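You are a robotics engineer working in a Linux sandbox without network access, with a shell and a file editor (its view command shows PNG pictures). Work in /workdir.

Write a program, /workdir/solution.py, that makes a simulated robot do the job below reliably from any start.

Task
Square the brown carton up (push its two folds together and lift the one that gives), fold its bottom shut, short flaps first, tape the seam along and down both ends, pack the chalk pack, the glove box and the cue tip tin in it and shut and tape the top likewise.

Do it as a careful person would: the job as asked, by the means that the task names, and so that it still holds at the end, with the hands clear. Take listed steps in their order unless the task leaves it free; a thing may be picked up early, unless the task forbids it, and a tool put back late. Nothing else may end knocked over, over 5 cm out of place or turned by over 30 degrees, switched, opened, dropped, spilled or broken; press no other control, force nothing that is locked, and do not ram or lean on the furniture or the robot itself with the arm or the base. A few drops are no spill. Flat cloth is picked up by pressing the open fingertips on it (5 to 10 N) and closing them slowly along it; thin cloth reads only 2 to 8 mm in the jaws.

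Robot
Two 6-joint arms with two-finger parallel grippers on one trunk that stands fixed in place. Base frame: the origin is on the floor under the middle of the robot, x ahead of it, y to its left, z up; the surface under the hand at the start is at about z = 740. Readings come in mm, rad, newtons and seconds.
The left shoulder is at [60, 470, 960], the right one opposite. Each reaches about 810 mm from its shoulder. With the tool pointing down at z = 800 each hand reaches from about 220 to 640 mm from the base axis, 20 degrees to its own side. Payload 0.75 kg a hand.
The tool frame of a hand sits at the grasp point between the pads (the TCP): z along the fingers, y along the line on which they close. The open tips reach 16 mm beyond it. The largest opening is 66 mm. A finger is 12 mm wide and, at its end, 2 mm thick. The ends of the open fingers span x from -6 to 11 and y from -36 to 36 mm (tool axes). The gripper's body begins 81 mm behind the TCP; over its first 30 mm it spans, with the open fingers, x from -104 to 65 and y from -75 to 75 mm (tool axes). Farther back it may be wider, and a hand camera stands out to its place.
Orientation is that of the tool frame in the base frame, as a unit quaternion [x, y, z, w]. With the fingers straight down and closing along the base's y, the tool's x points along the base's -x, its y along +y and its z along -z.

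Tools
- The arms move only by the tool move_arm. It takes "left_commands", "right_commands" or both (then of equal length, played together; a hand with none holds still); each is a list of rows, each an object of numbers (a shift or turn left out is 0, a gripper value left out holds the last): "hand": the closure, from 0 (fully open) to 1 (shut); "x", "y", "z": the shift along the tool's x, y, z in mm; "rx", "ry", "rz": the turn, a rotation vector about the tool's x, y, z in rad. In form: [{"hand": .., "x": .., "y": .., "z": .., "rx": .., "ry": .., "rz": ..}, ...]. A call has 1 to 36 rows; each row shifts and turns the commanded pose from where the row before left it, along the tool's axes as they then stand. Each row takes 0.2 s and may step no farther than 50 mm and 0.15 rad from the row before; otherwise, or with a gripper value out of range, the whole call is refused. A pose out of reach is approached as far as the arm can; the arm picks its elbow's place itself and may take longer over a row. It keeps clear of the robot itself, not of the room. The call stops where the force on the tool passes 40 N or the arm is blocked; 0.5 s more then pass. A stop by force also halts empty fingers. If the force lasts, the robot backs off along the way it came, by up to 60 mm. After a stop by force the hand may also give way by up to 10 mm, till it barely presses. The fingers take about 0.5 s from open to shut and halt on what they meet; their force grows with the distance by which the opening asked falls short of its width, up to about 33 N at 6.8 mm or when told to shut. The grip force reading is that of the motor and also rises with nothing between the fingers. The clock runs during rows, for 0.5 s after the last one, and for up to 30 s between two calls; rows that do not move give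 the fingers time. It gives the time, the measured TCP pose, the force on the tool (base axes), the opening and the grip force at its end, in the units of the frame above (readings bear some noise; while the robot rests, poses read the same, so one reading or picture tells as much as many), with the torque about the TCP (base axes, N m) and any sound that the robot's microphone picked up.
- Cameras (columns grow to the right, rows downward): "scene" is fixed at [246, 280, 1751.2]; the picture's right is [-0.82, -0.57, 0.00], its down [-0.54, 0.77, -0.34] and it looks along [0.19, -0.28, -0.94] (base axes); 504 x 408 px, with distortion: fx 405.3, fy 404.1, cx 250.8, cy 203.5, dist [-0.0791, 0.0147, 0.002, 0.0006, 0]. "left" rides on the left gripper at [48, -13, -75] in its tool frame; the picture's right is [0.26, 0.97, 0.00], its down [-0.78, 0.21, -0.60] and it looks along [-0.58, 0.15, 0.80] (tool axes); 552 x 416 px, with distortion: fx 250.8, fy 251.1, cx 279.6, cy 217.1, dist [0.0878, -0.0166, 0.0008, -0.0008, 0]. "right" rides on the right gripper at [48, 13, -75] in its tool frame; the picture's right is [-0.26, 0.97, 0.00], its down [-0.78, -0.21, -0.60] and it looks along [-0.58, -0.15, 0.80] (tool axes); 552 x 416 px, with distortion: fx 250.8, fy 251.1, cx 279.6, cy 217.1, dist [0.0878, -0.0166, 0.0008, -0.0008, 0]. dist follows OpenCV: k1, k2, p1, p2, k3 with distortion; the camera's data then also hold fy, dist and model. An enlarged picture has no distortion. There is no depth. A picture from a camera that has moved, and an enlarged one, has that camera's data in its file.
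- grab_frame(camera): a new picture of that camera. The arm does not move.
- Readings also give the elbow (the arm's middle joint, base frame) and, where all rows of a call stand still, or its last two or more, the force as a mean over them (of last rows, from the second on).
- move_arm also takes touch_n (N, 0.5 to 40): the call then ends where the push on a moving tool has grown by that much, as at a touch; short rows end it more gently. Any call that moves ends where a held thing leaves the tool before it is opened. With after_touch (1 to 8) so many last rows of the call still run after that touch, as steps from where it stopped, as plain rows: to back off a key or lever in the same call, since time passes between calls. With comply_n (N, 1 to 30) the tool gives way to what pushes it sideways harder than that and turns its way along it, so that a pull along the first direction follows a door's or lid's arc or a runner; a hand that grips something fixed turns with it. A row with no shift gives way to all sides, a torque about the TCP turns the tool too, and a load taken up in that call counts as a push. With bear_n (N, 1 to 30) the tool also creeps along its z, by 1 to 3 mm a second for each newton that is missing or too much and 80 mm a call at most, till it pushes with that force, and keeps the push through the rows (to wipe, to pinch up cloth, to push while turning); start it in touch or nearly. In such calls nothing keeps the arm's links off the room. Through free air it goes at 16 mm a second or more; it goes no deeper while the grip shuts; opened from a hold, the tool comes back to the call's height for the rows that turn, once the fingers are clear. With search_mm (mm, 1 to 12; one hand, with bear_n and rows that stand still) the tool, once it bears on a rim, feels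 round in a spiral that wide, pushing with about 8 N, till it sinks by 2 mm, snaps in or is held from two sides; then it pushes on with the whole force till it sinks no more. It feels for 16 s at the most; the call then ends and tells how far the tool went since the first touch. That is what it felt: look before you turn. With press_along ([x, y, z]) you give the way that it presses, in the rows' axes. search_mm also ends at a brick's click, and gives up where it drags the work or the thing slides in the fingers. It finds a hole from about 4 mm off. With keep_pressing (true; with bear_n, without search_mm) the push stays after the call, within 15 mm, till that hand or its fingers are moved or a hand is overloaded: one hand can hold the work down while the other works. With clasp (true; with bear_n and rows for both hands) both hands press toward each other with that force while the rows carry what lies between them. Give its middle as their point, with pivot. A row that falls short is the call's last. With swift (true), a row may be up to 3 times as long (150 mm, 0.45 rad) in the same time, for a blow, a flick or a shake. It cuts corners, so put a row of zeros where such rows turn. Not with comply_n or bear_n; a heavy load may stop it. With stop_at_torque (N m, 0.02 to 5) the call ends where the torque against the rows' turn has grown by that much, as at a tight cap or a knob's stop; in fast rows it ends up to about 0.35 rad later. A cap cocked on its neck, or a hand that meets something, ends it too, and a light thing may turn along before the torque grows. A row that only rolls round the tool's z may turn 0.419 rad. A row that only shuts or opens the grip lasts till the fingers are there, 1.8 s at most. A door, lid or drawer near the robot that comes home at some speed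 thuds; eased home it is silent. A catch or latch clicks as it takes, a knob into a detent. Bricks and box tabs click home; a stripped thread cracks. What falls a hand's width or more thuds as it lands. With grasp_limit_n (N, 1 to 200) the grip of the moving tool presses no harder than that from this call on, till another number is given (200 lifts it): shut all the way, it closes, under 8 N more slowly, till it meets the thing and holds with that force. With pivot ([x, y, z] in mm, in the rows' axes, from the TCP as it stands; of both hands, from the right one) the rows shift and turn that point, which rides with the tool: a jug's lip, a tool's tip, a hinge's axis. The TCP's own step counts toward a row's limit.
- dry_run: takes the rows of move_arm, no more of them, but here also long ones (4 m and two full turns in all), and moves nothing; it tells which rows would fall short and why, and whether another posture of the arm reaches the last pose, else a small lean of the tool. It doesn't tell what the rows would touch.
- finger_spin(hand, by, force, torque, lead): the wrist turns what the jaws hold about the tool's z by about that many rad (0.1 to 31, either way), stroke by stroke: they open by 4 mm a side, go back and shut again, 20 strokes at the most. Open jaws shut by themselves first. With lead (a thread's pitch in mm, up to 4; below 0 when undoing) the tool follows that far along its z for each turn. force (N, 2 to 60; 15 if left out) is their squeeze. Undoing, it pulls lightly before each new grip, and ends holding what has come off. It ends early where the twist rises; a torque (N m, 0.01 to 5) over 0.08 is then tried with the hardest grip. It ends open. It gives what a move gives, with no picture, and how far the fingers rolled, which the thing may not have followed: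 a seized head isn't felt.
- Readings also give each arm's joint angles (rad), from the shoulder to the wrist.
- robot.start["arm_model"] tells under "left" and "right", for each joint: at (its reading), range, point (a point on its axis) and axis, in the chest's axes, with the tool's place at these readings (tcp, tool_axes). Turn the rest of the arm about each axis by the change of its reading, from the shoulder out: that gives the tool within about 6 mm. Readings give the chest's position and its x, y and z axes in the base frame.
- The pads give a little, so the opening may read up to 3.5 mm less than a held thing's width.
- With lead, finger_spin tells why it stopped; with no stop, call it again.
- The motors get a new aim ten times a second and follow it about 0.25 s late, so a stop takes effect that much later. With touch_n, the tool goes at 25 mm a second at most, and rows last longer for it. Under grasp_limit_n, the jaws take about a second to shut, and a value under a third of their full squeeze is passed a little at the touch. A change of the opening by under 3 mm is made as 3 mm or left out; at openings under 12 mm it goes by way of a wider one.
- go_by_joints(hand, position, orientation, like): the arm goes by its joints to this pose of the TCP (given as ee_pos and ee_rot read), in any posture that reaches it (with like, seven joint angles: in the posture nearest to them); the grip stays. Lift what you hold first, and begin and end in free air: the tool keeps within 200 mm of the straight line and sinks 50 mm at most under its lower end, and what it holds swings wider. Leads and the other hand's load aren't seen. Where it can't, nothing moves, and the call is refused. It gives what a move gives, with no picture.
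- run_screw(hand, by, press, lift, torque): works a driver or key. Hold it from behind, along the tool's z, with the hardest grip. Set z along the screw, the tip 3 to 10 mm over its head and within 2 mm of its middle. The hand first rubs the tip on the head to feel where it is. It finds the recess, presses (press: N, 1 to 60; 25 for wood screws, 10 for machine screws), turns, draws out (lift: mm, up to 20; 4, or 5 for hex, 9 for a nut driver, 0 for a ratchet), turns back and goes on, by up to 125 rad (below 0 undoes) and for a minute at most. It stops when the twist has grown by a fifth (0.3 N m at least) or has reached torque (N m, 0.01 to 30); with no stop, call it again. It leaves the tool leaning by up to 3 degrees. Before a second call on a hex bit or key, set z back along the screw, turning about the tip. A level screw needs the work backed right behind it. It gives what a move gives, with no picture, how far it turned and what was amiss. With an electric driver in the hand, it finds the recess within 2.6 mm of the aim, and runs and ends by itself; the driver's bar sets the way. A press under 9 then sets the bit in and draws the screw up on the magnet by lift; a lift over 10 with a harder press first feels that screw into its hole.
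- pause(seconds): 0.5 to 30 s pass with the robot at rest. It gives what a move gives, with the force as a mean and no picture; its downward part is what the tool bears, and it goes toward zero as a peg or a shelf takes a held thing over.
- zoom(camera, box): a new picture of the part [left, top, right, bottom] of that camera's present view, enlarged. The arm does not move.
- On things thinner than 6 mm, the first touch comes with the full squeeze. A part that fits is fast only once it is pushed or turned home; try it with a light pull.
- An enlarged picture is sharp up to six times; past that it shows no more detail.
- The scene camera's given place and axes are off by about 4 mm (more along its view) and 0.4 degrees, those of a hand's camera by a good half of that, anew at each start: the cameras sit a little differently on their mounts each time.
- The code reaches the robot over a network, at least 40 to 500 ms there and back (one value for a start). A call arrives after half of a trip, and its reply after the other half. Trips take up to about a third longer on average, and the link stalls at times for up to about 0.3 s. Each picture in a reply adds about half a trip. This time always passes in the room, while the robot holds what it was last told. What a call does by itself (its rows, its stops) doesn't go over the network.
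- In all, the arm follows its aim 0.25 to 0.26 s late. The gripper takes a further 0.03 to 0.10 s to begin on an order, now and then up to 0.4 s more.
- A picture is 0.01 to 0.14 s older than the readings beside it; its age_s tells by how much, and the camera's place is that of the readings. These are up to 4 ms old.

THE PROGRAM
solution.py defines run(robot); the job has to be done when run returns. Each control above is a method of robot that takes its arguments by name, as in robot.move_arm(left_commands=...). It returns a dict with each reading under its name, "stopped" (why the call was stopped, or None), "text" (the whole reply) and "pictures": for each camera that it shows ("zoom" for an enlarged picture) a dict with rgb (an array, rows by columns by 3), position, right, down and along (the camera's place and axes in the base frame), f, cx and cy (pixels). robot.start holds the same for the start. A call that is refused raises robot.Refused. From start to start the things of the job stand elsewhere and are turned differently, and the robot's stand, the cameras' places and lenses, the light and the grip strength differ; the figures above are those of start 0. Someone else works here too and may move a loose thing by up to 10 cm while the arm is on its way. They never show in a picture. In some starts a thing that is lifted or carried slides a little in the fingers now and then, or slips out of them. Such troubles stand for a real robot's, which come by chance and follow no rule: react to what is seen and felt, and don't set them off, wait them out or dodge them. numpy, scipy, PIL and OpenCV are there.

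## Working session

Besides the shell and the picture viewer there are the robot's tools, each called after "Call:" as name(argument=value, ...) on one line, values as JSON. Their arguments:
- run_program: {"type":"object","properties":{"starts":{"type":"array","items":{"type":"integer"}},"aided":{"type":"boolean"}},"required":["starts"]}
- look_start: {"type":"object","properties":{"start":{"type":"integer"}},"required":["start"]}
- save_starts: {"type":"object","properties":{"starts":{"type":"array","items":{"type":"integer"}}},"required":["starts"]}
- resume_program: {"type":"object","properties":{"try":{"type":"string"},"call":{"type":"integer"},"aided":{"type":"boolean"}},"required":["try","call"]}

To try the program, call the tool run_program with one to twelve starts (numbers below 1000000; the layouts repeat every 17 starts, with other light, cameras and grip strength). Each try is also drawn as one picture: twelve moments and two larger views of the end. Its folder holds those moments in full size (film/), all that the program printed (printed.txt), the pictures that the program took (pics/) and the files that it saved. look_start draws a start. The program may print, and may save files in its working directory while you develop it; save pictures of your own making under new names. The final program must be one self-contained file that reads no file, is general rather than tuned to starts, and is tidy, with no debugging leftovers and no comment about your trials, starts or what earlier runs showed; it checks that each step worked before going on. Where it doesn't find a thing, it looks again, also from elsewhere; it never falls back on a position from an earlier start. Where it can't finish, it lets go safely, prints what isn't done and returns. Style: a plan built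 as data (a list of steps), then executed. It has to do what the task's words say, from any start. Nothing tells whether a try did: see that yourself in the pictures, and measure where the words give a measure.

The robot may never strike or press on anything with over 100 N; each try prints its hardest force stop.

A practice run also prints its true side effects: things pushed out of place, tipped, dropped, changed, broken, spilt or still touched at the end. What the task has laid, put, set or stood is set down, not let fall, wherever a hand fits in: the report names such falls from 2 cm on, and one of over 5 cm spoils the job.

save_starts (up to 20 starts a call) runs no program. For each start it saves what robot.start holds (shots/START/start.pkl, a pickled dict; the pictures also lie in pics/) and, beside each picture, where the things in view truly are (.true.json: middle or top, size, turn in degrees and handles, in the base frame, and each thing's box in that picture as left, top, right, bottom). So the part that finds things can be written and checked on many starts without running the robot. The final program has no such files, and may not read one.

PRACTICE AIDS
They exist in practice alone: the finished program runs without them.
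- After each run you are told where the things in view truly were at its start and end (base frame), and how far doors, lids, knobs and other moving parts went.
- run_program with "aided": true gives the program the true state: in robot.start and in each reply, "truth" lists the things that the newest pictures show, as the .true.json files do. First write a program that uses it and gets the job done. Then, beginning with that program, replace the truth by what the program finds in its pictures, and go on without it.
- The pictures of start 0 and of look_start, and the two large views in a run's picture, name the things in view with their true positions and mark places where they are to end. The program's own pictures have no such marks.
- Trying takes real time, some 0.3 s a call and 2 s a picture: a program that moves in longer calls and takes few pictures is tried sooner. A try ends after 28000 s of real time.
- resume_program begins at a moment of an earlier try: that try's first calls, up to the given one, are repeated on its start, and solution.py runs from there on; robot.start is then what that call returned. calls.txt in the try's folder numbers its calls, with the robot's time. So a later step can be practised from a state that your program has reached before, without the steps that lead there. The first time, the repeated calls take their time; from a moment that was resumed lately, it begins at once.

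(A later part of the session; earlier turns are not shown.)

```bash
cd /workdir && cat src/p4_steps.py src/p5_items.py src/p8_pack.py src/p9_plan.py
```

```text
# ---------------------------------------------------------------- calibration

def survey_postures(job, hand, count, random):
    """Varied, safe postures from which a hand's camera sees the flat carton, in a short order."""
    arm, target, found = job.arms[hand], job.carton_middle(), []
    for _ in range(20000):
        rise = random.uniform(38, 90)
        line = heading(random.uniform(0, 360)) * cos(rise) + Z * sin(rise)
        aim = camera_aim(hand, target + line * random.uniform(260, 400), target, random.uniform(0, 360))
        q = arm.joints_for(aim)
        points = job.hand_points(hand, q)
        if arm.margin(q) > 9 and abs(q[3]) < 2.3 and room_left(points, TABLE + 60) > 30 \
                and (points[:, 1] * SIDE[hand]).min() > -160:
            found.append((q, aim))
            if len(found) == count:
                break
    q = arm.q
    while found:
        found.sort(key=lambda option: np.abs((option[0] - q) * [2, 2, 2, 1, 1, 0.6]).max())
        q, aim = found.pop(0)
        yield aim


def calibrate(job):
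    """Looks at the flat carton from many sides to learn how far joints and cameras are misread."""
    random = np.random.default_rng(len(job.greys["left"]))
    aside = {hand: gaze(hand, np.array([260.0, 520 * s, 1120]), np.array([400, 380 * s, TABLE])) for hand, s in SIDE.items()}
    job.travel(**aside)
    job.view("scene")

    def overview():
        views = [job.view("scene")] + job.views(job.carton_middle(), 300, ())
        found = find_carton(views, job.carton)
        if not found:
            job.look_out()
            found = job.glance_at_carton()
            job.travel(**aside)
        if not found:
            raise Setback("the flat carton is not to be seen")
        return views[-1], found

    scene, job.carton = overview()
    shape = job.carton.shape()
    seen = [(scene, refine([scene], lambda x: job.carton.given(x).shape(), CARD, job.carton.numbers(),
                           (10, 10, 5) + (0.01,) * 5).matches[0])]
    for hand in SIDE:
        own = []
        for aim in survey_postures(job, hand, 18, random):
            job.travel(**{hand: aim})
            view = job.view(hand)
            match = edges_of(view, shape)
            own += [(view, match)] if match else []
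        job.travel(**{hand: aside[hand]})
        if len(own) < 9:
            raise Setback(f"the {hand} camera saw too little of the carton")
        seen += own
    if norm(overview()[1].pose - job.carton.pose) > 3:
        raise Setback("the carton was moved during the survey")
    pose, trims, residual = fit_trims(*zip(*seen), job.carton)
    if residual > 0.45:
        raise Setback("the views of the carton disagree")
    job.carton.pose, job.trims = pose, trims
    for hand, arm in job.arms.items():
        arm.trim(np.radians(trims[hand][6:]))


# ---------------------------------------------------------------- loose things

ITEMS = (TIN, GLOVE, CHALK)
PACKING_POSE = np.array([400.0, -20, 0])
PACKING_TILT = 28
FLOOR = 2 * BOARD

Grasp = namedtuple("Grasp", "aim way tilt along")


def closure_for(opening):
    return max(0.0, 1 - opening / 66)


def body_of(name, pose):
    """A plain box round a loose thing."""
    size = KINDS[name].size
    return on_table(Boxes.of(drum((0, 0, 12), 25.5, 24, 4) if name == TIN else block((0, 0, size[2] / 2), size)), pose)


def grasp_on(name, pose, way, tilt, along):
    """A grasp across a thing, the fingertips leaning along it in the direction `way`, the camera below."""
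    ahead, size = heading(way), KINDS[name].size
    p = np.array([pose[0], pose[1], TABLE + max(size[2] - 6, 23)]) + ahead * along
    return Grasp(Aim(p, frame(leaning(ahead, tilt), -ahead), grip=closure_for(size[1] + 16)), way, tilt, along)


def backed(aim, distance):
    return aim.but(-aim.R[:, 2] * distance)


def neighbours(job, name):
    return [body_of(other, job.things[other]) for other in ITEMS if other != name and other not in job.packed]


def gap_to(shapes, name, pose):
    """How far a thing lying there would keep from the shapes."""
    corners = body_of(name, pose).corners().reshape(-1, 3)
    outline = np.vstack([(corners + np.roll(corners, k, 0)) / 2 for k in (0, 2, 4)])
    return min((shape.distance(outline) for shape in shapes), default=np.inf)


def grasp_room(job, name, aim, carton):
    """How freely the left hand gets to a grasp and away: the least of joint margin and clearance."""
    arm = job.arms["left"]
    ease = arm.ease([backed(aim, 100), aim, aim.but(Z * 40), backed(aim.but(Z * 40), 70)])
    if ease < 0:
        return ease
    points = aim.p + HAND_POINTS @ aim.R.T
    sweep = np.vstack([points, points + Z * 40] + [points - aim.R[:, 2] * d for d in (15, 50, 100)])
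    return min([ease, room_left(points[4:], TABLE, max(630, aim.p[0] + 50)), carton.distance(sweep) - 6]
               + [other.distance(sweep) for other in neighbours(job, name)])


def ways_along(name, pose):
    return range(0, 360, 15) if name == TIN else (pose[2], pose[2] + 180)


def packing_grasp(job, name, pose, carton):
    """The grasp by which a thing lying there can go straight into the carton, or None."""
    grasps = [grasp_on(name, pose, way, PACKING_TILT, 0 if name == TIN else 16) for way in ways_along(name, pose)]
    rooms = [min(grasp_room(job, name, g.aim, carton), 12) - abs(wrap(g.way + 50)) / 100 for g in grasps]
    return grasps[int(np.argmax(rooms))] if max(rooms) > 3 else None


def shifting_grasp(job, name, pose, carton):
    """The plainest grasp that reaches a thing, or None."""
    reach = -(KINDS[name].size[0] / 2 - 26)
    grasps = [grasp_on(name, pose, way, tilt, along) for way in ways_along(name, pose)
              for tilt in (0, 10, 20, 30, 40, 50) for along in {0, reach}]
    grasps.sort(key=lambda g: abs(g.tilt - 20) / 2 - g.along / 2 + abs(wrap(g.way + 40)) / 20)
    for least in (5, 1):
        for grasp in grasps:
            if grasp_room(job, name, grasp.aim, carton) > least:
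                return grasp
    return None


def holds(job, hand, width):
    return width - 7 < job.arms[hand].opening < width + 4


def pick_up(job, name, choose):
    """Takes a thing with the left hand after a last look from close by; gives the grasp, or None if there is none."""
    for _ in range(5):
        pose = job.things[name]
        grasp = choose(job, name, pose, job.carton.shape())
        if grasp is None:
            return None
        job.travel(left=backed(grasp.aim, 100))
        seen = find_thing(job.views(grasp.aim.p, 130, ["left"]), name, pose)
        if seen is None:
            job.locate([name], "left")
            continue
        seen[2] = pose[2] + wrap(seen[2] - pose[2], 180)
        job.things[name] = seen
        if norm(seen - pose) > 10:
            continue
        grasp = grasp_on(name, seen, grasp.way + seen[2] - pose[2], *grasp[2:])
        job.move((25, 8), 1, left=[backed(grasp.aim, 35), grasp.aim])
        job.grip("left", 1, grasp_limit_n=25)
        if holds(job, "left", KINDS[name].size[1]):
            job.arms["left"].weight = 0.6
            job.arms["left"].carried = (body_of(name, seen).corners().reshape(-1, 3) - grasp.aim.p) @ grasp.aim.R
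            job.held["left"], job.grasp = name, grasp
            lifted = grasp.aim.but(Z * 40, grip=1)
            job.move((10, 20), left=[lifted, backed(lifted, 70)])
            if holds(job, "left", KINDS[name].size[1]):
                return grasp
        release(job, "left", 66)
        job.withdraw()
        job.locate([name], "left")
    raise Setback(f"the {name} could not be taken")


def release(job, hand, opening):
    arm = job.arms[hand]
    job.held.pop(hand, None)
    arm.weight, arm.carried = 0.0, np.zeros((0, 3))
    job.grip(hand, closure_for(opening))


def in_the_way(job, name, pose):
    """Whether a thing lies where the carton is to be squared, turned and packed."""
    corners = body_of(name, pose).corners().reshape(-1, 3)
    near_fold = job.carton.stance == LYING and any(abs(a) < 110 and b < 175 for a, b in map(job.carton.local, corners))
    return near_fold or ((corners[:, 0] < 600) & (corners[:, 1] < 165)).any()


def open_carton():
    return Carton(UPRIGHT, PACKING_POSE, flaps=(-35, 0, -35, 0)).shape()


def lies_ready(job, name, pose):
    return not in_the_way(job, name, pose) and packing_grasp(job, name, pose, open_carton()) is not None


def free_spot(job, name, grasp):
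    """The nearest handy place for a thing held so, and the aim that sets it down there."""
    carton = job.carton.shape()
    spots = [np.array([x, y, way], float) for x in range(310, 531, 30) for y in range(220, 431, 30) for way in (-60, -30, 0, -90)]
    spots.sort(key=lambda s: norm(s[:2] - job.things[name][:2]) + abs(wrap(s[2] - grasp.way)))
    for gap in (45, 25):
        for spot in spots:
            if gap_to(neighbours(job, name) + [carton], name, spot) > gap and lies_ready(job, name, spot):
                aim = grasp_on(name, spot, spot[2], grasp.tilt, grasp.along).aim.but(grip=1)
                if grasp_room(job, name, aim, carton) > 3:
                    return spot, aim
    raise Setback(f"there is no room to put the {name} aside")


def set_down(job):
    """Sets what the left hand holds down at a handy place."""
    name = job.held.get("left")
    if name is None:
        return
    spot, aim = free_spot(job, name, job.grasp)
    job.travel(left=backed(aim.but(Z * 40), 70))
    job.move((20, 10, 4), 1, left=[aim.but(Z * 40), aim.but(Z * 10), aim.but(-Z * 3)])
    release(job, "left", KINDS[name].size[1] + 16)
    job.things[name] = spot
    job.move((10, 25), left=[backed(aim.but(grip=None), 35), backed(aim.but(grip=None), 100)])


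def drag(job, name):
    """Draws a thing nearer with the fingertips pressed on its top; False if they do not reach it."""
    pose, arm = job.things[name], job.arms["left"]
    top = np.array([pose[0], pose[1], TABLE + KINDS[name].size[2]])
    outwards = np.degrees(np.arctan2(*(top - shoulder("left"))[1::-1]))
    obstacles = neighbours(job, name) + [job.carton.shape()]

    def room(pull):
        return min(gap_to(obstacles, name, pose + pull * t) for t in (0.3, 0.6, 1))

    pull = max((-heading(outwards + veer) * 90 for veer in (0, 15, -15, 30, -30, 45, -45)), key=lambda v: min(room(v), 35))
    for tilt in (25, 35, 45, 55):
        aim = Aim(top, frame(leaning(heading(outwards), tilt), -heading(outwards)), grip=0.6, at=np.array([5, 0, 16.0]))
        path = [aim.but(Z * 70), aim.but(Z * 12), aim.but(push=-Z * 6), aim.but(pull, push=-Z * 6), aim.but(pull), aim.but(pull + Z * 70)]
        if arm.ease(path) > 5:
            job.travel(left=path[0])
            seen = find_thing(job.views(top, 130, ["left"]), name, pose)
            if seen is not None and norm(seen[:2] - pose[:2]) < 8:
                job.move((20, 5, 8, 8, 25), left=path[1:])
            return True
    return False


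def shift_thing(job, name):
    """Brings a thing to a handy place, or at least nearer; False if it is out of reach."""
    if pick_up(job, name, shifting_grasp) is None:
        return drag(job, name)
    set_down(job)
    return True


def make_ready(job, names):
    """Moves things until each of those named lies out of the way and handy to be packed."""
    loose = [name for name in ITEMS if name not in job.packed]
    for _ in range(9):
        job.locate(loose, "left")
        awkward = [name for name in names if not lies_ready(job, name, job.things[name])]
        if not awkward:
            return
        awkward.sort(key=lambda name: (shifting_grasp(job, name, job.things[name], job.carton.shape()) is None,
                                       norm(job.things[name][:2] - shoulder("left")[:2])))
        if not any(shift_thing(job, name) for name in awkward):
            raise Setback("out of reach: " + ", ".join(awkward))
    raise Setback("the things do not come to lie handy")


# ---------------------------------------------------------------- packing

def stowing(c, grasp, along, rise, roll=0):
    """The aim that holds a thing across the carton, that far along it and that high over its floor."""
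    left = c.axes[1]
    return Aim(c.point(along, -36, grasp.aim.p[2] + FLOOR + rise + 25 * sin(roll)),
               turn(-left * roll) @ frame(leaning(-left, grasp.tilt), left))


def backstop(c, gap, push=0.0):
    """The shut right fingers at the near wall, which keep the carton from sliding."""
    ahead = c.axes[0]
    return Aim(c.point(-LENGTH / 2 - BOARD - gap, -19, c.crease - 16), frame(leaning(ahead, 45), -ahead), ahead * push, 1,
               np.array([-6, 0, 16.0]))


def seen_inside(job, names):
    """Which of the things show on the carton's floor from above."""
    c, found = job.carton, set()
    for along, across in ((-15, 60), (-60, 30), (30, 60)):
        job.travel(left=gaze("left", c.point(along, across, c.crease + 190), c.point(0, 0, TABLE)))
        view = job.view("left")
        for name in names:
            kind = KINDS[name]
            spots = view.blobs(kind.colour, TABLE + FLOOR + kind.size[2], 0.25 * kind.size[1] ** 2)
            if any((np.abs(c.local(p)) < [LENGTH / 2 - 8, WIDTH / 2 - 8]).all() for p in spots):
                found.add(name)
        if found == set(names):
            break
    return found


def pack(job, name, entry, place, roll):
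    """Lowers a thing in at one spot along the carton, slides it to its place, nudging others aside, and sets it down."""
    swing(job, PACKING_POSE, 25)
    job.carton = facing(job.carton, X)
    if name in job.offered and seen_inside(job, [name]):
        job.packed.append(name)
        return
    make_ready(job, [name])
    grasp = pick_up(job, name, packing_grasp)
    if grasp is None:
        raise Setback(f"the {name} cannot be grasped where it lies")
    job.offered.add(name)
    c = job.approach_carton(lambda c: {"left": stowing(c, grasp, 0, 190)})
    if place < entry:
        job.travel(right=backed(backstop(c, 20), 50))
        job.move((20, 6), right=[backstop(c, 20), backstop(c, 1)])
    if not holds(job, "left", KINDS[name].size[1]):
        raise Setback(f"the {name} has slipped out of the hand")
    try:
        job.move((20, 10, 8), left=[stowing(c, grasp, 0, 65), stowing(c, grasp, entry, 40, roll), stowing(c, grasp, entry, 5, roll)])
        if job.arms["left"].error()[2] > 14:
            raise Setback(f"the {name} does not get down to the floor")
        if place < entry:
            job.move(5, left=stowing(c, grasp, place, 5).but(push=-c.axes[0] * 2), right=backstop(c, 1, 1.5))
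        job.move(3, 1, left=stowing(c, grasp, place, -3, roll))
        release(job, "left", KINDS[name].size[1] + 8)
    finally:
        job.move((8, 12, 25), left=[stowing(c, grasp, place, 40, roll), stowing(c, grasp, 0, 70), stowing(c, grasp, 0, 190)])
    if place < entry:
        job.move(20, right=[backstop(c, 20), backed(backstop(c, 20), 50)])
    missing = set(job.packed + [name]) - seen_inside(job, job.packed + [name])
    if missing:
        raise Setback("not to be seen in the carton: " + ", ".join(missing))
    job.packed.append(name)


# ---------------------------------------------------------------- the plan

Step = namedtuple("Step", "title action arguments")

PLAN = [Step(title, action, arguments) for title, action, *arguments in (
    ("learn how the arms and cameras are misread", calibrate),
    ("clear the work area", make_ready, ITEMS),
    ("square the carton up", square),
    ("stand it bottom up", tumble, onto_its_top, Carton(INVERTED, FOLDING_POSE)),
    ("fold the bottom's short flaps", fold_short_flaps, 155),
    ("fold the bottom's long flaps", fold_long_flaps),
    ("tape the bottom", tape_seam),
    ("put the tape gun back", return_gun),
    ("check the bottom's tape", inspect_tape),
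    ("stand it on its bottom", tumble, onto_its_bottom, Carton(UPRIGHT, PACKING_POSE)),
    ("spread the top's long flaps", spread_long_flaps),
    ("pack the chalk pack", pack, CHALK, -30, -30, 0),
    ("pack the glove box", pack, GLOVE, 30, -29, 0),
    ("pack the cue tip tin", pack, TIN, 42, 42, 11),
    ("fold the top's short flaps", fold_short_flaps, 148),
    ("fold the top's long flaps", fold_long_flaps),
    ("tape the top", tape_seam),
    ("put the tape gun back", return_gun),
    ("check the top's tape", inspect_tape),
    ("take the hands clear", Job.look_out),
)]
ATTEMPTS = 4


def succeeds(job, title, action, *arguments):
    try:
        action(job, *arguments)
        return True
    except (Setback, job.robot.Refused, ValueError) as trouble:
        print(f"Setback while trying to {title}: {trouble}")
        return False


def let_go(job):
    """Backs the hands out and lays down whatever they still hold."""
    for title, action in (("back out", Job.withdraw), ("set a thing down", set_down), ("put the tape gun back", return_gun)):
        any(succeeds(job, title, action) for _ in range(2))


def carry_out(job, step):
    for _ in range(ATTEMPTS):
        if succeeds(job, step.title, step.action, *step.arguments):
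            return True
        let_go(job)
    return False


def run(robot):
    job = Job(robot)
    for i, step in enumerate(PLAN):
        if not carry_out(job, step):
            succeeds(job, PLAN[-1].title, PLAN[-1].action)
            print("Not done: " + "; ".join(later.title for later in PLAN[i:]))
            return
    print("The carton is packed and taped.")
```

```bash
cd /workdir && cat src/p6_carton.py; ls runs | tail -5
```

```text
# ---------------------------------------------------------------- squaring and turning the carton

FOLDING_POSE = np.array([410.0, -30, 90])
TAPING_POSE = np.array([385.0, -65, 20])


def both(poses):
    """Turns a list of {hand: aim} into {hand: list of aims}."""
    return {hand: [pose[hand] for pose in poses] for hand in poses[0]}


def stopper(c, across, height, lean=24, push=ZERO):
    """The left fingertips, which stop the fold that stays on the table."""
    ahead, left = c.axes
    stretch = np.interp(norm(c.point(0, LENGTH / 2, 960) - shoulder("left")), [500, 560, 680], [-14, 0, 20])
    R = turn(-left * stretch) @ frame(leaning(-left, lean), -ahead)
    return Aim(c.point(0, across, TABLE + height), R, push, 1, np.array([0, -2, 16.0]))


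def lifter(c, skew, push=ZERO):
    """The right fingers, a little apart: the lower tip meets the flat fold, later the corner nests between both."""
    ahead, left = c.axes
    lean, opening = np.interp(skew, [20, 85, 95, 135], [25, 40, 40, 22]), 24
    top = opening * min(1 / cos(lean), cos(lean) + sin(lean) * cos(skew) / sin(max(skew, 1)))
    nested = np.clip((skew - 20) / 50, 0, 1)
    at = np.array([2, opening / 2 - top * cos(lean), 16 - top * sin(lean) * nested])
    fold = c.point(0, -LENGTH / 2 - WIDTH * cos(skew), TABLE + BOARD + WIDTH * sin(skew))
    outside = (Z - left * (1 + cos(skew))) * BOARD * nested
    return Aim(fold + outside, frame(leaning(left, lean), -ahead), push, closure_for(opening), at)


def squeeze(c, skew, rise=0.0, effort=1.0):
    """Both hands pushing the folds together along the carton's diagonal."""
    left = c.axes[1]
    line = unit(stopper(c, 110, BOARD).p - lifter(c, skew).p) * np.interp(skew, [10, 20, 45, 70], [15, 12, 7, 5]) * effort
    return {"left": stopper(c, 110, 0, 24 + skew / 5, -left * (line @ left) * min(1, (100 - skew) / 30) - Z),
            "right": lifter(c, skew, line - Z * np.interp(skew, [45, 88], [0, 11])).but(Z * rise)}


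def spare_span(job):
    """How much farther apart the two hands are than they should be."""
    left, right = job.arms.values()
    return norm(left.aim.p + left.error() - right.aim.p - right.error()) - norm(left.aim.p - right.aim.p)


def pop_open(job, height):
    """Pushes the folds together, the free one at the seam between its two layers, and lifts it; True if it gives."""
    c = job.approach_carton(lambda c: {"left": stopper(c, 122, 60), "right": lifter(c, c.skew).but(Z * 55 - c.axes[1] * 15)})
    left, arm = c.axes[1], job.arms["right"]
    aim, rise = lifter(c, c.skew).but(-left * 9), 0.0
    if c.skew < 10:
        job.move((12, 4), 1, left=stopper(c, 120, 0), right=[aim, replace(aim, p=aim.p * [1, 1, 0] + Z * TABLE, push=-Z * 3)])
        wanted = arm.aim.p[2] + arm.error()[2] + height + WIDTH * (sin(c.skew) - sin(2))
        rise = wanted - aim.p[2]
        for near in (3, 6):
            job.move(3, 1, left=stopper(c, 118 - near, 0, push=-Z), right=aim.but(left * near + Z * rise))
            rise += wanted - arm.aim.p[2] - arm.error()[2]
    else:
        job.move(12, left=stopper(c, 120, 0), right=aim)
    job.move(4, 1, **both([squeeze(c, c.skew, rise, 0.2), squeeze(c, c.skew, rise)]))
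    path = [squeeze(c, skew, rise) for skew in (c.skew, 6, 10, 15, 20, 30, 40) if skew >= c.skew]
    if spare_span(job) > -15:
        job.move(9, 1, **both(path))
        if abs(spare_span(job)) < 12:
            return True
        job.move(12, **both(path[::-1] + [squeeze(c, c.skew, rise, 0.1)]))
    job.withdraw()
    return False


def square(job):
    """Opens the flat carton and bends it past square, so that it springs back to square."""
    if abs(job.locate_carton().skew - 90) < 5:
        return
    if not any(pop_open(job, height) for height in (8, 10, 6.5, 9)):
        raise Setback("the fold does not give")
    c = job.carton
    left = c.axes[1]
    job.move(9, **both([squeeze(c, skew) for skew in (50, 60, 70, 80, 88) if skew > min(c.skew, 85)]))
    job.move(25, left=[stopper(c, 125, 40, 40), stopper(c, 170, 150, 30), stopper(c, 220, 200, 20)])
    job.move(10, right=[lifter(c, skew, left * side - Z * down) for skew, side, down in
                        ((95, 3.5, 14), (105, 2.5, 12), (115, 1.5, 9), (125, 0.5, 7), (135, 0, 6))])
    job.wait(10)
    job.move((15, 15, 10, 15, 35), right=[lifter(c, skew, -Z * down) for skew, down in ((120, 3), (105, 2), (92, 0))]
             + [lifter(c, 88).but(Z * up - left * up) for up in (30, 80)])
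    job.carton = replace(c, skew=90.0)
    if abs(job.locate_carton().skew - 90) > 5:
        raise Setback(f"the carton stands at {job.carton.skew:.0f} degrees")


@dataclass
class Tumble:
    """A turn of the carton, clasped between the two left fingertips and the shut right ones."""
    start: np.ndarray
    end: np.ndarray
    half: float
    above: float
    roll: float
    angle: float
    tilts: tuple
    height: object

    def hands(self, t, gap=0.0, push=0.0, lift=0.0):
        x, y, yaw = self.start + (self.end - self.start) * t
        swivel = turn(Z * yaw)
        R = swivel @ turn(Y * self.angle * t)
        middle = np.array([x, y, TABLE + self.height(t) + lift])
        tilt = np.interp(t, np.linspace(0, 1, len(self.tilts)), self.tilts)
        return {hand: Aim(middle + R @ [0, s * (self.half + gap), self.above],
                          R @ turn(Y * self.roll) @ turn(X * s * tilt) @ frame(-s * Y, -Z),
                          -s * push * R[:, 1], 0.1 if hand == "left" else 1, Z * 16) for hand, s in SIDE.items()}

    def hovers(self):
        return self.hands(0, 45, lift=50)

    def perform(self, job, push):
        job.move((25, 8, 8), **both([self.hands(0, 22), self.hands(0), self.hands(0, push=push)]))
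        job.move(20, **both([self.hands(t, push=push, lift=12) for t in np.linspace(0, 1, int(abs(self.angle) / 7) + 1)]))
        job.move((5, 8, 10, 35), **both([self.hands(1, push=push, lift=-2), self.hands(1, lift=-2), self.hands(1, 25),
                                         self.hands(1, 70, lift=60)]))


def onto_its_top(c):
    return Tumble(c.pose, FOLDING_POSE - [0, 0, 90], LENGTH / 2 + BOARD, 15, 10, 90, (12, 6, 0),
                  lambda t: 127 * sin(90 * t) + 78.5 * cos(90 * t))


def onto_its_bottom(c):
    return Tumble(np.array([*c.pose[:2], wrap(c.pose[2], 180)]), PACKING_POSE, WIDTH / 2 + BOARD, 5, 180, -180, (4, 15, 25),
                  lambda t: max(114 * sin(180 * t) + depth * cos(180 * t) for depth in (MIDDLE[INVERTED], -MIDDLE[UPRIGHT])))


def tumble(job, plan, result):
    """Clasps the carton between both hands and turns it over into the stance of `result`."""
    job.locate_carton()
    if job.carton.stance == result.stance:
        return
    plan(job.approach_carton(lambda c: plan(c).hovers())).perform(job, 10)
    job.carton = replace(result, skew=90.0)
    job.locate_carton()


def swing_path(c, pose, side, sense):
    """The aims of a hand that pinches a long flap (side -1 or 1) and draws the carton round to a pose."""
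    angle = c.flaps[1 + side]
    path = []
    for t in np.linspace(0, 1, int(abs(pose[2] - c.pose[2]) / 7) + 2):
        now = replace(c, pose=c.pose + (pose - c.pose) * t)
        ahead, left = now.axes
        up = Z * cos(angle) - left * side * sin(angle)
        path.append(Aim(now.point(0, side * (WIDTH + BOARD) / 2, c.crease) + up * 57, frame(-up, ahead * sense)))
    return path


def best_swing(job, c, pose):
    options = [(hand, target, swing_path(c, target, side, sense)) for hand in SIDE for side in (1, -1) for sense in (1, -1)
               for target in (np.array([*pose[:2], pose[2] + half]) for half in range(-720, 721, 180))
               if abs(target[2] - c.pose[2]) < 130]

    def merit(option):
        hand, target, path = option
        ease = job.arms[hand].ease([backed(path[0], 55)] + path + [backed(path[-1], 55)])
        return min(ease, 10) - abs(target[2] - c.pose[2]) / 100

    return max(options, key=merit)


def swing(job, pose, tolerance):
    """Draws the standing carton round to a pose by one of its long flaps, unless it is near enough."""
    for _ in range(4):
        c = job.locate_carton()
        if c.taped or norm(c.pose[:2] - pose[:2]) < tolerance and abs(wrap(c.pose[2] - pose[2], 180)) < tolerance / 3:
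            return

        def hovers(c):
            hand, _, path = best_swing(job, c, pose)
            return {hand: backed(path[0], 55).but(grip=0.3)}

        hand, target, path = best_swing(job, job.approach_carton(hovers), pose)
        job.move(15, **{hand: path[0]})
        job.grip(hand, 1, 3, grasp_limit_n=200)
        job.move(12, **{hand: [aim.but(Z * 2) for aim in path[1:]]})
        job.grip(hand, 0.3, 3)
        job.move(20, **{hand: backed(path[-1], 55)})
        job.carton = replace(job.carton, pose=target)
    raise Setback("the carton does not come round")


# ---------------------------------------------------------------- flaps

def facing(c, direction):
    """The same carton with its heading reversed, if need be, so that it runs along a direction."""
    if c.axes[0] @ direction > 0:
        return c
    return replace(c, pose=np.array([*c.pose[:2], wrap(c.pose[2] + 180)]), flaps=c.flaps[2:] + c.flaps[:2])


def on_flap(crease, out, angle, radius, off):
    """A point off a flap's outer face, and that face's normal."""
    normal = out * cos(angle) + Z * sin(angle)
    return crease + radius * (Z * cos(angle) - out * sin(angle)) + normal * (BOARD / 2 + off), normal


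def short_flap_tips(c, angles, radius=45, off=0, effort=1):
    ahead, left = c.axes
    aims = {}
    for (hand, s), angle in zip(SIDE.items(), np.broadcast_to(angles, 2)):
        out = ahead * s
        p, normal = on_flap(c.point(s * (LENGTH + BOARD) / 2, -3, c.crease - LONG_CREASE + SHORT_CREASE), out, angle, radius, off)
        R = frame(leaning(-out, np.interp(angle, [0, 90, 140], [50, 25, 1])), -out) @ turn(Z * 55 * s)
        push = -normal * effort * np.interp(angle, [0, 50, 130, 155], [0, 3, 4.5, 7])
        aims[hand] = Aim(p, R, push, 1, np.array([np.interp(angle, [0, 60], [5, -5]), 0, 16]))
    return aims


def fold_short_flaps(job, farthest):
    """Bends both short flaps far into the carton, so that they spring back to level."""
    swing(job, FOLDING_POSE, 25)
    job.carton = facing(job.carton, Y)

    def start(c):
        return np.minimum([c.flaps[1], c.flaps[3]], 60) - 5

    c = job.approach_carton(lambda c: short_flap_tips(c, start(c), 55, 40))
    job.move(12, **both([short_flap_tips(c, angles) for angles in np.linspace(start(c), farthest, 14)]))
    job.wait(5)
    job.move((15,) * 5 + (30,), **both([short_flap_tips(c, angle, effort=(angle - 80) / 100) for angle in np.linspace(145, 80, 5)]
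                                       + [short_flap_tips(c, 45, 110, 60, 0)]))
    job.carton = replace(c, flaps=(c.flaps[0], 88, c.flaps[2], 88))
    if min(job.locate_carton().flaps[1::2]) < 68:
        raise Setback("a short flap still stands up")


def long_flap_tips(c, angles, radius=55, off=0, effort=1):
    aims = {}
    for (hand, s), angle in zip(SIDE.items(), np.broadcast_to(angles, 2)):
        out = c.axes[1] * s
        p, normal = on_flap(c.point(0, s * (WIDTH + BOARD) / 2, c.crease), out, angle, radius, off)
        R = frame(leaning(-out, np.interp(angle, [-30, 0, 90], [75, 65, 50])), -out)
        push = -normal * effort * np.interp(angle, [-30, 0, 50, 80, 92], [0, 1, 4, 6, 9])
        aims[hand] = Aim(p, R, push, 0.5, np.array([np.interp(angle, [0, 40], [5, -5]), 0, 16]))
    return aims


def fold_long_flaps(job):
    """Presses both long flaps down flat, so that they stay well over and one hand can shut them."""
    swing(job, TAPING_POSE, 10)
    job.carton = facing(job.carton, X)

    def start(c):
        return np.array([c.flaps[2], c.flaps[0]]) - 5

    c = job.approach_carton(lambda c: long_flap_tips(c, start(c), 60, 50))
    first = np.linspace(start(c), max(start(c).max(), 10), 4)
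    job.move(10, **both([long_flap_tips(c, angles) for angles in [*first, *np.linspace(first[-1], 92, 10)]]))
    job.wait(8)
    job.move((15, 15, 15, 30), **both([long_flap_tips(c, angle, effort=(angle - 50) / 60) for angle in (80, 65, 50)]
                                      + [long_flap_tips(c, 50, 70, 60, 0)]))
    job.carton = replace(c, flaps=(50, 88, 50, 88))
    if min(job.locate_carton().flaps[0::2]) < 40:
        raise Setback("a long flap springs back too far")


def spreading_tips(c, angle, lift=0.0):
    aims = {}
    for hand, s in SIDE.items():
        out = c.axes[1] * s
        p, normal = on_flap(c.point(0, s * (WIDTH + BOARD) / 2, c.crease), out, angle, 50, -BOARD)
        push = normal * np.interp(angle, [-55, -20, 0], [4, 3, 0])
        aims[hand] = Aim(p + Z * lift, frame(leaning(-out, 20), -out), push, 1, np.array([-6, 0, 14.0]))
    return aims


def spread_long_flaps(job):
    """Bends the long flaps outwards to make room for the hand."""
    swing(job, PACKING_POSE, 25)
    job.carton = facing(job.carton, X)
    c = job.approach_carton(lambda c: spreading_tips(c, 16, 70))
    job.move((15, 8), **both([spreading_tips(c, angle) for angle in np.linspace(16, -58, 9)]))
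    job.wait(5)
    job.move((12, 12, 25), **both([spreading_tips(c, -30), spreading_tips(c, -5), spreading_tips(c, -5, 80)]))
    job.carton = replace(c, flaps=(-30, c.flaps[1], -30, c.flaps[3]))
    if max(job.locate_carton().flaps[0::2]) > -20:
        raise Setback("a long flap does not stay spread")
055_start14
056_start14
057_start14
058_start14
059_start14
```

```bash
cd /workdir && cat src/p2_see.py
```

```text
# ---------------------------------------------------------------- shapes

class Boxes:
    """A shape made of boxes: their centres, their axes (as rows) and their half sizes."""

    CORNERS = np.array([[i, j, k] for i in (-1, 1) for j in (-1, 1) for k in (-1, 1)], float)

    def __init__(self, centres, axes, halves):
        self.centres, self.axes, self.halves = (np.asarray(v, float) for v in (centres, axes, halves))

    @classmethod
    def of(cls, parts):
        return cls(*zip(*parts))

    def placed(self, R, origin):
        return Boxes(self.centres @ R.T + origin, self.axes @ R.T, self.halves)

    def corners(self):
        return self.centres[:, None] + (self.CORNERS * self.halves[:, None]) @ self.axes

    def distance(self, points):
        local = np.abs(np.einsum("bij,nbj->nbi", self.axes, points[:, None] - self.centres)) - self.halves
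        return float((np.linalg.norm(np.maximum(local, 0), axis=2) + np.minimum(local.max(2), 0)).min())

    def without(self, box):
        return Boxes(*(np.delete(v, box, 0) for v in (self.centres, self.axes, self.halves)))

    def hit_by(self, origin, rays, reach=np.inf):
        start = np.einsum("bij,bj->bi", self.axes, origin - self.centres)
        step = (rays @ self.axes.reshape(-1, 3).T).reshape(len(rays), len(start), 3) + 1e-12
        a, b = (-self.halves - start) / step, (self.halves - start) / step
        return (np.minimum(np.maximum(a, b).min(2), reach) > np.maximum(np.minimum(a, b).max(2), 0)).any(1)

    def marks(self, spacing):
        """Points along the edges, as the box, the axis of the edge and the place in the box."""
        found = []
        for b, half in enumerate(self.halves):
            for k in np.nonzero(half > 3.5)[0]:
                n = max(2, int(2 * half[k] / spacing))
                for t in ((np.arange(n) + 0.5) / n * 2 - 1) * (half[k] - 2):
                    for s1, s2 in ((1, 1), (1, -1), (-1, 1), (-1, -1)):
                        place = half.copy()
                        place[k], place[k - 1], place[k - 2] = t, s1 * half[k - 1], s2 * half[k - 2]
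                        found.append((b, k, place))
        return [np.array(v) for v in zip(*found)]

    def points(self, box, place):
        return self.centres[box] + np.einsum("ni,nij->nj", place, self.axes[box])


def block(centre, size):
    return [(centre, np.eye(3), np.array(size) / 2)]


def drum(centre, radius, height, n=8):
    half = [radius, radius * np.tan(np.pi / 2 / n), height / 2]
    return [(centre, about_z(np.pi * k / n), half) for k in range(n)]


LENGTH, WIDTH, BOARD, FLAP = 220.0, 150.0, 3.5, 76.0
LONG_CREASE, SHORT_CREASE = 50.75, 46.5


def tube(skew, lower=(0, 0, 0, 0), upper=(0, 0, 0, 0)):
    """The carton round its middle, its length along x; flaps count from -y, +x, +y, -x, inward positive."""
    a, b = X * LENGTH / 2, heading(180 - skew) * WIDTH / 2
    parts = []
    for i, (middle, along) in enumerate(((-b, a), (a, b), (b, -a), (-a, -b))):
        d = unit(along)
        out = cross(d, Z)
        middle = middle + out * BOARD / 2
        crease, half_flap = (SHORT_CREASE, 72.0) if i % 2 else (LONG_CREASE, 107.2)
        parts.append((middle, [d, out, Z], [norm(along) + 0.4, BOARD / 2, crease]))
        for end, angle in ((-Z, lower[i]), (Z, upper[i])):
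            u = end * cos(angle) - out * sin(angle)
            parts.append((middle + end * crease + u * FLAP / 2, [d, cross(u, d), u], [half_flap, BOARD / 2, FLAP / 2]))
    return Boxes.of(parts)


LYING, INVERTED, UPRIGHT = "lying", "inverted", "upright"
MIDDLE = {INVERTED: 126.25, UPRIGHT: 52.5}


@dataclass
class Carton:
    """The carton's stance, pose, skew and upper flaps.

    Lying, the pose is that of the wall it lies on, with the open ends along the heading;
    else it is that of its middle, with the seam along the heading.
    """
    stance: str
    pose: np.ndarray
    skew: float = 90.0
    flaps: tuple = (0, 0, 0, 0)
    taped: bool = False

    @property
    def axes(self):
        return heading(self.pose[2]), heading(self.pose[2] + 90)

    @property
    def crease(self):
        return TABLE + MIDDLE[self.stance] + LONG_CREASE

    def point(self, along, across, z):
        ahead, left = self.axes
        return np.array([self.pose[0], self.pose[1], z]) + ahead * along + left * across

    def local(self, point):
        return np.array([(point - self.point(0, 0, 0)) @ axis for axis in self.axes])

    def numbers(self):
        return np.array([*self.pose, self.skew, *self.flaps], float)

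    def given(self, numbers):
        return replace(self, pose=np.array(numbers[:3]), skew=numbers[3], flaps=tuple(numbers[4:]))

    def shape(self):
        if self.stance == LYING:
            middle = Z * BOARD + (Z * sin(self.skew) - Y * cos(self.skew)) * WIDTH / 2
            return on_table(tube(self.skew).placed(np.column_stack([Y, Z, X]), middle), self.pose)
        lower = (90 if self.stance == UPRIGHT else 0,) * 4
        return on_table(tube(self.skew, lower, self.flaps).placed(np.eye(3), Z * MIDDLE[self.stance]), self.pose)


GUN_MIDDLE = 28.5
GUN_PARTS = block((-88.5, -17, GUN_MIDDLE), (129, 24, 30)) + drum((36, 9, GUN_MIDDLE), 53.5, 48)
TAPE_SPAN = [((108.0, -12, GUN_MIDDLE), about_z(np.radians(62.3)), (53, 0.5, 24))]
GUN_SHAPE = Boxes.of(GUN_PARTS)

# Each colour is one or more ranges: middle hue, half their width and least saturation.
CARD = ((30.5, 7.5, 0.32),)
TAPE = ((30, 6.5, 0.52),)
RED = ((2, 9, 0.3),)
ORANGE = ((17.5, 5.5, 0.38), (21, 6, 0.79))
GREEN = ((130, 30, 0.28),)
BLUE = ((218, 22, 0.28),)

Kind = namedtuple("Kind", "colour shape size period")
CHALK, GLOVE, TIN, GUN, CARTON = "chalk pack", "glove box", "cue tip tin", "tape gun", "carton"
KINDS = {
    CHALK: Kind(BLUE, Boxes.of(block((0, 0, 13), (96, 49, 26))), (96, 49, 26), 180),
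    GLOVE: Kind(GREEN, Boxes.of(block((0, 0, 16), (80, 44, 32))), (80, 44, 32), 180),
    TIN: Kind(ORANGE, Boxes.of(drum((0, 0, 20), 25.3, 8, 6)), (51, 51, 24), 0),
    GUN: Kind(RED + TAPE, GUN_SHAPE, (307, 125, 58), 360),
}


def on_table(shape, pose):
    return shape.placed(turn(Z * pose[2]), [pose[0], pose[1], TABLE])


# ---------------------------------------------------------------- seeing

def ramp(v):
    return np.clip(v, 0, 1)


def tint(rgb, colour):
    """How surely, from 0 to 1, white-balanced pixels are of a colour."""
    hue, saturation, value = np.moveaxis(cv2.cvtColor(rgb, cv2.COLOR_RGB2HSV), -1, 0)
    depth = np.max([np.minimum((half - np.abs(wrap(hue - middle))) / 2, (saturation - least) / 0.08)
                    for middle, half, least in colour], 0)
    return ramp(depth + 0.5) * ramp((value - 0.22) / 0.12)


def table_grey(rgb):
    rgb = rgb[::2, ::2].reshape(-1, 3) + 2.0
    grey = (np.ptp(np.log(rgb), axis=1) < 0.16) & (rgb.mean(1) > 65)
    return np.median(rgb[grey], 0) if grey.sum() > 1500 else None


Match = namedtuple("Match", "box place ray normal pixel")


class View:
    """A picture, undistorted and white-balanced, with the place of its camera."""

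    def __init__(self, camera, picture, white, joints):
        self.camera, self.joints = camera, joints
        self.f, self.centre = picture["f"], np.array([picture["cx"], picture["cy"]])
        rgb = np.ascontiguousarray(picture["rgb"])
        if picture.get("dist") is not None:
            given, wanted = (np.array([[self.f, 0, self.centre[0]], [0, fy, self.centre[1]], [0, 0, 1]])
                             for fy in (picture.get("fy", self.f), self.f))
            rgb = cv2.undistort(rgb, given, np.array(picture["dist"], float), None, wanted)
        self.rgb = (cv2.GaussianBlur(rgb.astype(np.float32), (0, 0), 0.5) + 2) / np.float32(white)
        self.size = np.array(rgb.shape[1::-1])
        u, _, v = np.linalg.svd(np.column_stack([picture["right"], picture["down"], picture["along"]]))
        self.given = self.C, self.R = np.array(picture["position"], float), u @ v
        self.dusk = 0.38
        self.votes = {}

    def lit(self, rgb):
        """Pixels darker than `dusk` may be the robot, so they say nothing about what is behind."""
        return ramp((rgb.mean(-1) - self.dusk) / 0.12)

    def corrected(self, trim):
        """The camera's true place, from six numbers for its mount and six for its arm's joints."""
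        C, R = self.given
        if self.joints is None:
            return C + trim[:3], turn(trim[3:6]) @ R
        p0, R0 = forward(self.camera, self.joints)
        p1, R1 = forward(self.camera, self.joints + np.radians(trim[6:]))
        return p1 + R1 @ (R0.T @ (C - p0) + trim[:3]), R1 @ turn(trim[3:6]) @ R0.T @ R

    def pixels(self, rays):
        return np.clip(self.centre + self.f * rays[..., :2] / np.maximum(rays[..., 2:], 1e-3), -8000, 8000)

    def project(self, points):
        return self.pixels((points - self.C) @ self.R)

    def sample(self, pixels):
        return cv2.remap(self.rgb, pixels.astype(np.float32), None, cv2.INTER_LINEAR, borderValue=(0.01,) * 3)

    def vote(self, colour):
        """Per pixel: for the colour (1), against it (-1) or silent (0)."""
        if colour not in self.votes:
            own = cv2.morphologyEx(tint(self.rgb, colour), cv2.MORPH_CLOSE, np.ones((3, 3)))
            self.votes[colour] = own - (1 - own) * self.lit(self.rgb)
        return self.votes[colour]

    def cover(self, corners, colour):
        """The votes within a shape's outline and the outline's area, both in square mm."""
        rays = (corners - self.C) @ self.R
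        pixels = self.pixels(rays)
        low = np.clip(pixels.min((0, 1)), 0, self.size).astype(int)
        high = np.clip(pixels.max((0, 1)) + 2, 0, self.size).astype(int)
        if (high <= low).any():
            return np.zeros(2)
        mask = np.zeros((high - low)[::-1], np.uint8)
        for box in np.round((pixels - low) * 8).astype(np.int32):
            cv2.fillConvexPoly(mask, cv2.convexHull(box), 1, shift=3)
        area = cv2.countNonZero(mask) * (max(rays[..., 2].mean(), 50) / self.f) ** 2
        return area * np.array([cv2.mean(self.vote(colour)[low[1]:high[1], low[0]:high[0]], mask)[0], 1])

    def blobs(self, colour, height, least):
        """Where patches of a colour would lie if they were at that height."""
        _, _, stats, middles = cv2.connectedComponentsWithStats((self.vote(colour) > 0.5).astype(np.uint8))
        for area, middle in zip(stats[1:, 4], middles[1:]):
            ray = self.R @ np.append((middle - self.centre) / self.f, 1)
            depth = (height - self.C[2]) / min(ray[2], -1e-3)
            if area > 12 and area * (depth / self.f) ** 2 > least:
                yield self.C + ray * depth

    def contrast(self, points, directions):
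        """How plainly, from 0 to 1, the picture shows an edge of the given direction at each point."""
        pixels = self.project(points)
        along = self.project(points + directions) - pixels
        along /= np.linalg.norm(along, axis=1)[:, None] + 1e-9
        across = along[:, ::-1] * [-1, 1]
        rows = [np.log(0.06 + self.sample(pixels[:, None] + along[:, None] * s + across[:, None] * np.arange(-3, 4)[:, None]))
                for s in (-3, 0, 3)]
        steps = np.array([row[:, 2:] - row[:, :-2] for row in rows])
        steady = np.linalg.norm(steps.mean(0), axis=2) - 1.5 * np.linalg.norm(steps.std(0), axis=2)
        return ramp(steady.max(1) / 0.1)

    def match(self, shape, marks, colour, reach, camera):
        """Finds the picture's colour edges within so many pixels of the shape's outline."""
        (box, axis, place), (C, R) = marks, camera
        ray = shape.points(box, place) - C
        ray /= np.linalg.norm(ray, axis=1)[:, None]
        normal = np.cross(ray, shape.axes[box, axis])
        slant, pixels = np.linalg.norm(normal, axis=1), self.pixels(ray @ R)
        k = np.nonzero((slant > 0.3) & (pixels > 4).all(1) & (pixels < self.size - 5).all(1))[0]
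        ray, normal = ray[k], normal[k] / slant[k, None]
        ahead, behind = (shape.hit_by(C, ray + s / self.f * normal) for s in (0.15, -0.15))
        normal[ahead] *= -1
        k, ray, normal = (v[ahead != behind] for v in (k, ray, normal))
        bold = shape.hit_by(C, ray - 4 / self.f * normal) & ~shape.hit_by(C, ray + 5 / self.f * normal)
        k, ray, normal = k[bold], ray[bold] @ R, normal[bold] @ R
        pixel = ray[:, 2] ** 1.5 / self.f
        if not len(k):
            return Match(box[k], place[k], ray, normal, pixel)
        t = np.arange(-reach - 4, reach + 4.1, 0.5)
        rgb = self.sample(self.pixels(ray[:, None] + normal[:, None] * (t * pixel[:, None])[..., None]))
        own = tint(rgb, colour)
        inside, outside = (np.cumsum(np.pad(v, ((0, 0), (1, 0))), 1) for v in (own, (1 - own) * self.lit(rgb)))
        j = np.arange(8, len(t) - 8)
        clear = (inside[:, j - 1] - inside[:, j - 8]) * (outside[:, j + 9] - outside[:, j + 2]) / 49
        best = (clear * (1 - 0.25 * (t[j] / reach) ** 2)).argmax(1)
        rows = np.arange(len(k))
        across = (rgb - rgb.mean(2, keepdims=True))[rows[:, None], j[best][:, None] + np.arange(-7, 8)]
        fall = np.einsum("nij,nj->ni", across[:, :-1] - across[:, 1:], across[:, :4].mean(1) - across[:, -4:].mean(1))
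        fall = np.maximum(fall, 0) ** 2 + 1e-12
        shift = t[j[best]] + fall @ np.arange(-3.25, 3.5, 0.5) / fall.sum(1)
        ray = ray + normal * (shift * pixel)[:, None]
        good = clear[rows, best] > 0.55
        return Match(box[k][good], place[k][good], ray[good], normal[good], pixel[good])


def misfit(camera, shape, match):
    """How many pixels the shape's outline lies outside the matched edges."""
    ray = (shape.points(match.box, match.place) - camera[0]) @ camera[1]
    return ((ray / np.linalg.norm(ray, axis=1)[:, None] - match.ray) * match.normal).sum(1) / match.pixel


def least_squares(residuals, x, prior, spread, scale, rounds):
    """Robust Gauss-Newton with a Gaussian prior; gives the estimate and its standard deviations."""
    stiffness = np.diag((2 * scale / np.asarray(spread, float)) ** 2)
    for _ in range(rounds):
        r = residuals(x)
        J = np.column_stack([(residuals(x + 1e-3 * e) - r) / 1e-3 for e in np.eye(len(x))])
        w = 1 / (1 + (r / scale) ** 2)
        H = J.T @ (J * w[:, None]) + stiffness
        x = x - np.linalg.solve(H, J.T @ (w * r) + stiffness @ (x - prior))
    return x, 2 * scale * np.sqrt(np.diag(np.linalg.inv(H)))


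def cover(views, shape, colour):
    corners = shape.corners()
    return sum(view.cover(corners, colour) for view in views)


def climb(views, build, colour, x, steps, halvings):
    """Pattern search for the parameters whose outlines hold most of the colour and least else."""
    x, steps = np.array(x, float), np.array(steps, float)
    best = cover(views, build(x), colour)[0]
    for _ in range(halvings):
        for _ in range(12):
            before = best
            for move in np.diag(steps)[steps > 0]:
                for trial in (x + move, x - move):
                    score = cover(views, build(trial), colour)[0]
                    if score > best + 1:
                        x, best = trial, score
                        break
            if best == before:
                break
        steps /= 2
    return x, best


Fit = namedtuple("Fit", "x doubt edges share matches")


def refine(views, build, colour, x, spread, reaches=(8, 4, 3), spacing=9, nudge=0.25):
    """Fits the parameters to the colour edges; counts the edges that agree and their share of those found.

    Each camera may turn a little as well, since none is placed exactly.
    """
    n, build = len(x), lru_cache(2)(build)
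    prior = x = np.concatenate([x, np.zeros(2 * len(views))])
    spread = np.concatenate([spread, np.full(2 * len(views), nudge)])
    marks = build(tuple(x[:n])).marks(spacing)

    def cameras(trial):
        return [(view.C, view.R @ turn([*angles, 0])) for view, angles in zip(views, trial[n:].reshape(-1, 2))]

    def residuals(trial):
        shape = build(tuple(trial[:n]))
        return np.concatenate([misfit(camera, shape, match) for camera, match in zip(cameras(trial), matches)])

    for reach in reaches:
        matches = [view.match(build(tuple(x[:n])), marks, colour, reach, camera) for view, camera in zip(views, cameras(x))]
        x, doubt = least_squares(residuals, x, prior, spread, reach / 5, 3)
    agree = np.abs(residuals(x)) < 1.5
    return Fit(x[:n], doubt[:n], int(agree.sum()), agree.sum() / max(1, len(agree)), matches)


def find_thing(views, name, guess=None):
    """The pose (x, y, yaw) of a loose thing on the table, or None."""
    kind = KINDS[name]

    def build(x):
        return on_table(kind.shape, x)

    seeds = []
    for view in views:
        for p in view.blobs(kind.colour, TABLE + 0.8 * kind.size[2], 0.15 * kind.size[1] ** 2):
            if 200 < p[0] < 800 and abs(p[1]) < 750 and all(norm(p - s) > 30 for s in seeds):
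                seeds.append(p)
    starts = [(p[0], p[1], yaw) for p in seeds for yaw in range(0, max(kind.period, 1), 60)]
    starts += [] if guess is None else [guess]
    if not starts:
        return None
    steps = np.array([kind.size[1] / 4, kind.size[1] / 4, 16 * bool(kind.period)])
    x, _ = max((climb(views, build, kind.colour, s, steps, 2) for s in starts), key=lambda r: r[1])
    x, _ = climb(views, build, kind.colour, x, steps / 4, 3)
    fit = refine(views, build, kind.colour, x, (10, 10, 10 if kind.period else 0.01), spacing=4)
    seen = max(view.cover(build(fit.x).corners(), kind.colour)[0] for view in views)
    if fit.edges < 15 or fit.share < 0.6 or fit.doubt.max() > 4 or seen < 0.3 * kind.size[1] ** 2:
        return None
    return np.array([fit.x[0], fit.x[1], wrap(fit.x[2], kind.period or 360)])


FLAP_ANGLES = np.arange(-60, 121, 3)
FLAP_RIM = np.array([(a, 1, 0) for a in np.linspace(-0.85, 0.85, 10)]
                    + [(a, b, 0) for a in (-1, 1) for b in np.linspace(-0.4, 0.8, 6)])


def flap_evidence(views, carton, i):
    """For each angle, how well the views show the free edges of an upper flap standing so."""
    box, points, directions = 3 * i + 2, [], []
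    for angle in FLAP_ANGLES:
        shape = replace(carton, flaps=(angle,) * 4).shape()
        axes = shape.axes[box][[0, 2, 1]]
        points.append(shape.centres[box] + FLAP_RIM * shape.halves[box][[0, 2, 1]] @ axes)
        directions.append(axes[(FLAP_RIM[:, 1] < 1).astype(int)])
    points, directions, rest = np.vstack(points), np.vstack(directions), carton.shape().without(box)
    votes = sum((view.contrast(points, directions) - 0.3) * ~rest.hit_by(view.C, points - view.C, 0.995) for view in views)
    return votes.reshape(len(FLAP_ANGLES), -1).sum(1)


def with_flaps_seen(views, carton):
    """The carton with each upper flap at the angle that the views support best."""
    for i in (0, 2, 1, 3) * 2:
        merit = flap_evidence(views, carton, i) - np.minimum(np.abs(FLAP_ANGLES - carton.flaps[i]) / 12, 3)
        carton = replace(carton, flaps=carton.flaps[:i] + (FLAP_ANGLES[merit.argmax()],) + carton.flaps[i + 1:])
    return carton


def find_carton(views, expected):
    """The carton near where and how it is expected, or None."""
    def build(x):
        return expected.given(x).shape()

    standing = expected.stance != LYING
    skew = 0 if standing or expected.skew < 10 else 8
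    x, _ = climb(views, build, CARD, expected.numbers(), (20, 20, 8, skew, 0, 0, 0, 0), 5)
    spread = (10, 10, 5, 3 if standing else 0.05 + skew) + (0.01 if expected.taped else 4,) * 4
    fit = refine(views, build, CARD, x, spread)
    if standing and not expected.taped:
        x = with_flaps_seen(views, expected.given(np.r_[fit.x[:4], x[4:]])).numbers()
        fit = refine(views, build, CARD, x, spread[:4] + (1.5,) * 4)
    if fit.edges < 50 or fit.share < 0.7 or fit.doubt[:3].max() > 4.5:
        return None
    return expected.given(fit.x)


def edges_of(view, shape):
    """Matches a shape in a view whose camera is only roughly placed; None if it does not fit well."""
    def build(x):
        return shape.placed(np.eye(3), np.array(x[:3]) - view.C).placed(turn(x[3:]), view.C)

    fit = refine([view], build, CARD, np.zeros(6), (20, 20, 20, 6, 6, 6), (30, 16, 8, 4, 3))
    return fit.matches[0] if fit.edges >= 50 and fit.share > 0.85 else None


def fit_trims(views, matches, carton):
    """Finds the cameras' mounts, the joints' offsets and the flat carton's pose that explain all edges."""
    arm = [2, 2, 3, 0.25, 0.25, 0.25, 3, 3, 3, 3, 3, 3]
    spread = [50, 50, 10] + [5, 5, 7, 0.5, 0.5, 0.5] + arm + arm
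    parts = {"scene": slice(3, 9), "left": slice(9, 21), "right": slice(21, 33)}
    x = prior = np.concatenate([carton.pose, np.zeros(30)])
    flat = replace(carton, pose=ZERO).shape().placed(np.eye(3), -Z * TABLE)

    def residuals(trial):
        shape = on_table(flat, trial)
        return np.concatenate([misfit(v.corrected(trial[parts[v.camera]]), shape, m) for v, m in zip(views, matches)])

    for scale, rounds in ((4, 3), (2, 1), (0.6, 3)):
        x, _ = least_squares(residuals, x, prior, spread, scale, rounds)
    return x[:3], {camera: x[part] for camera, part in parts.items()}, np.median(np.abs(residuals(x)))
```

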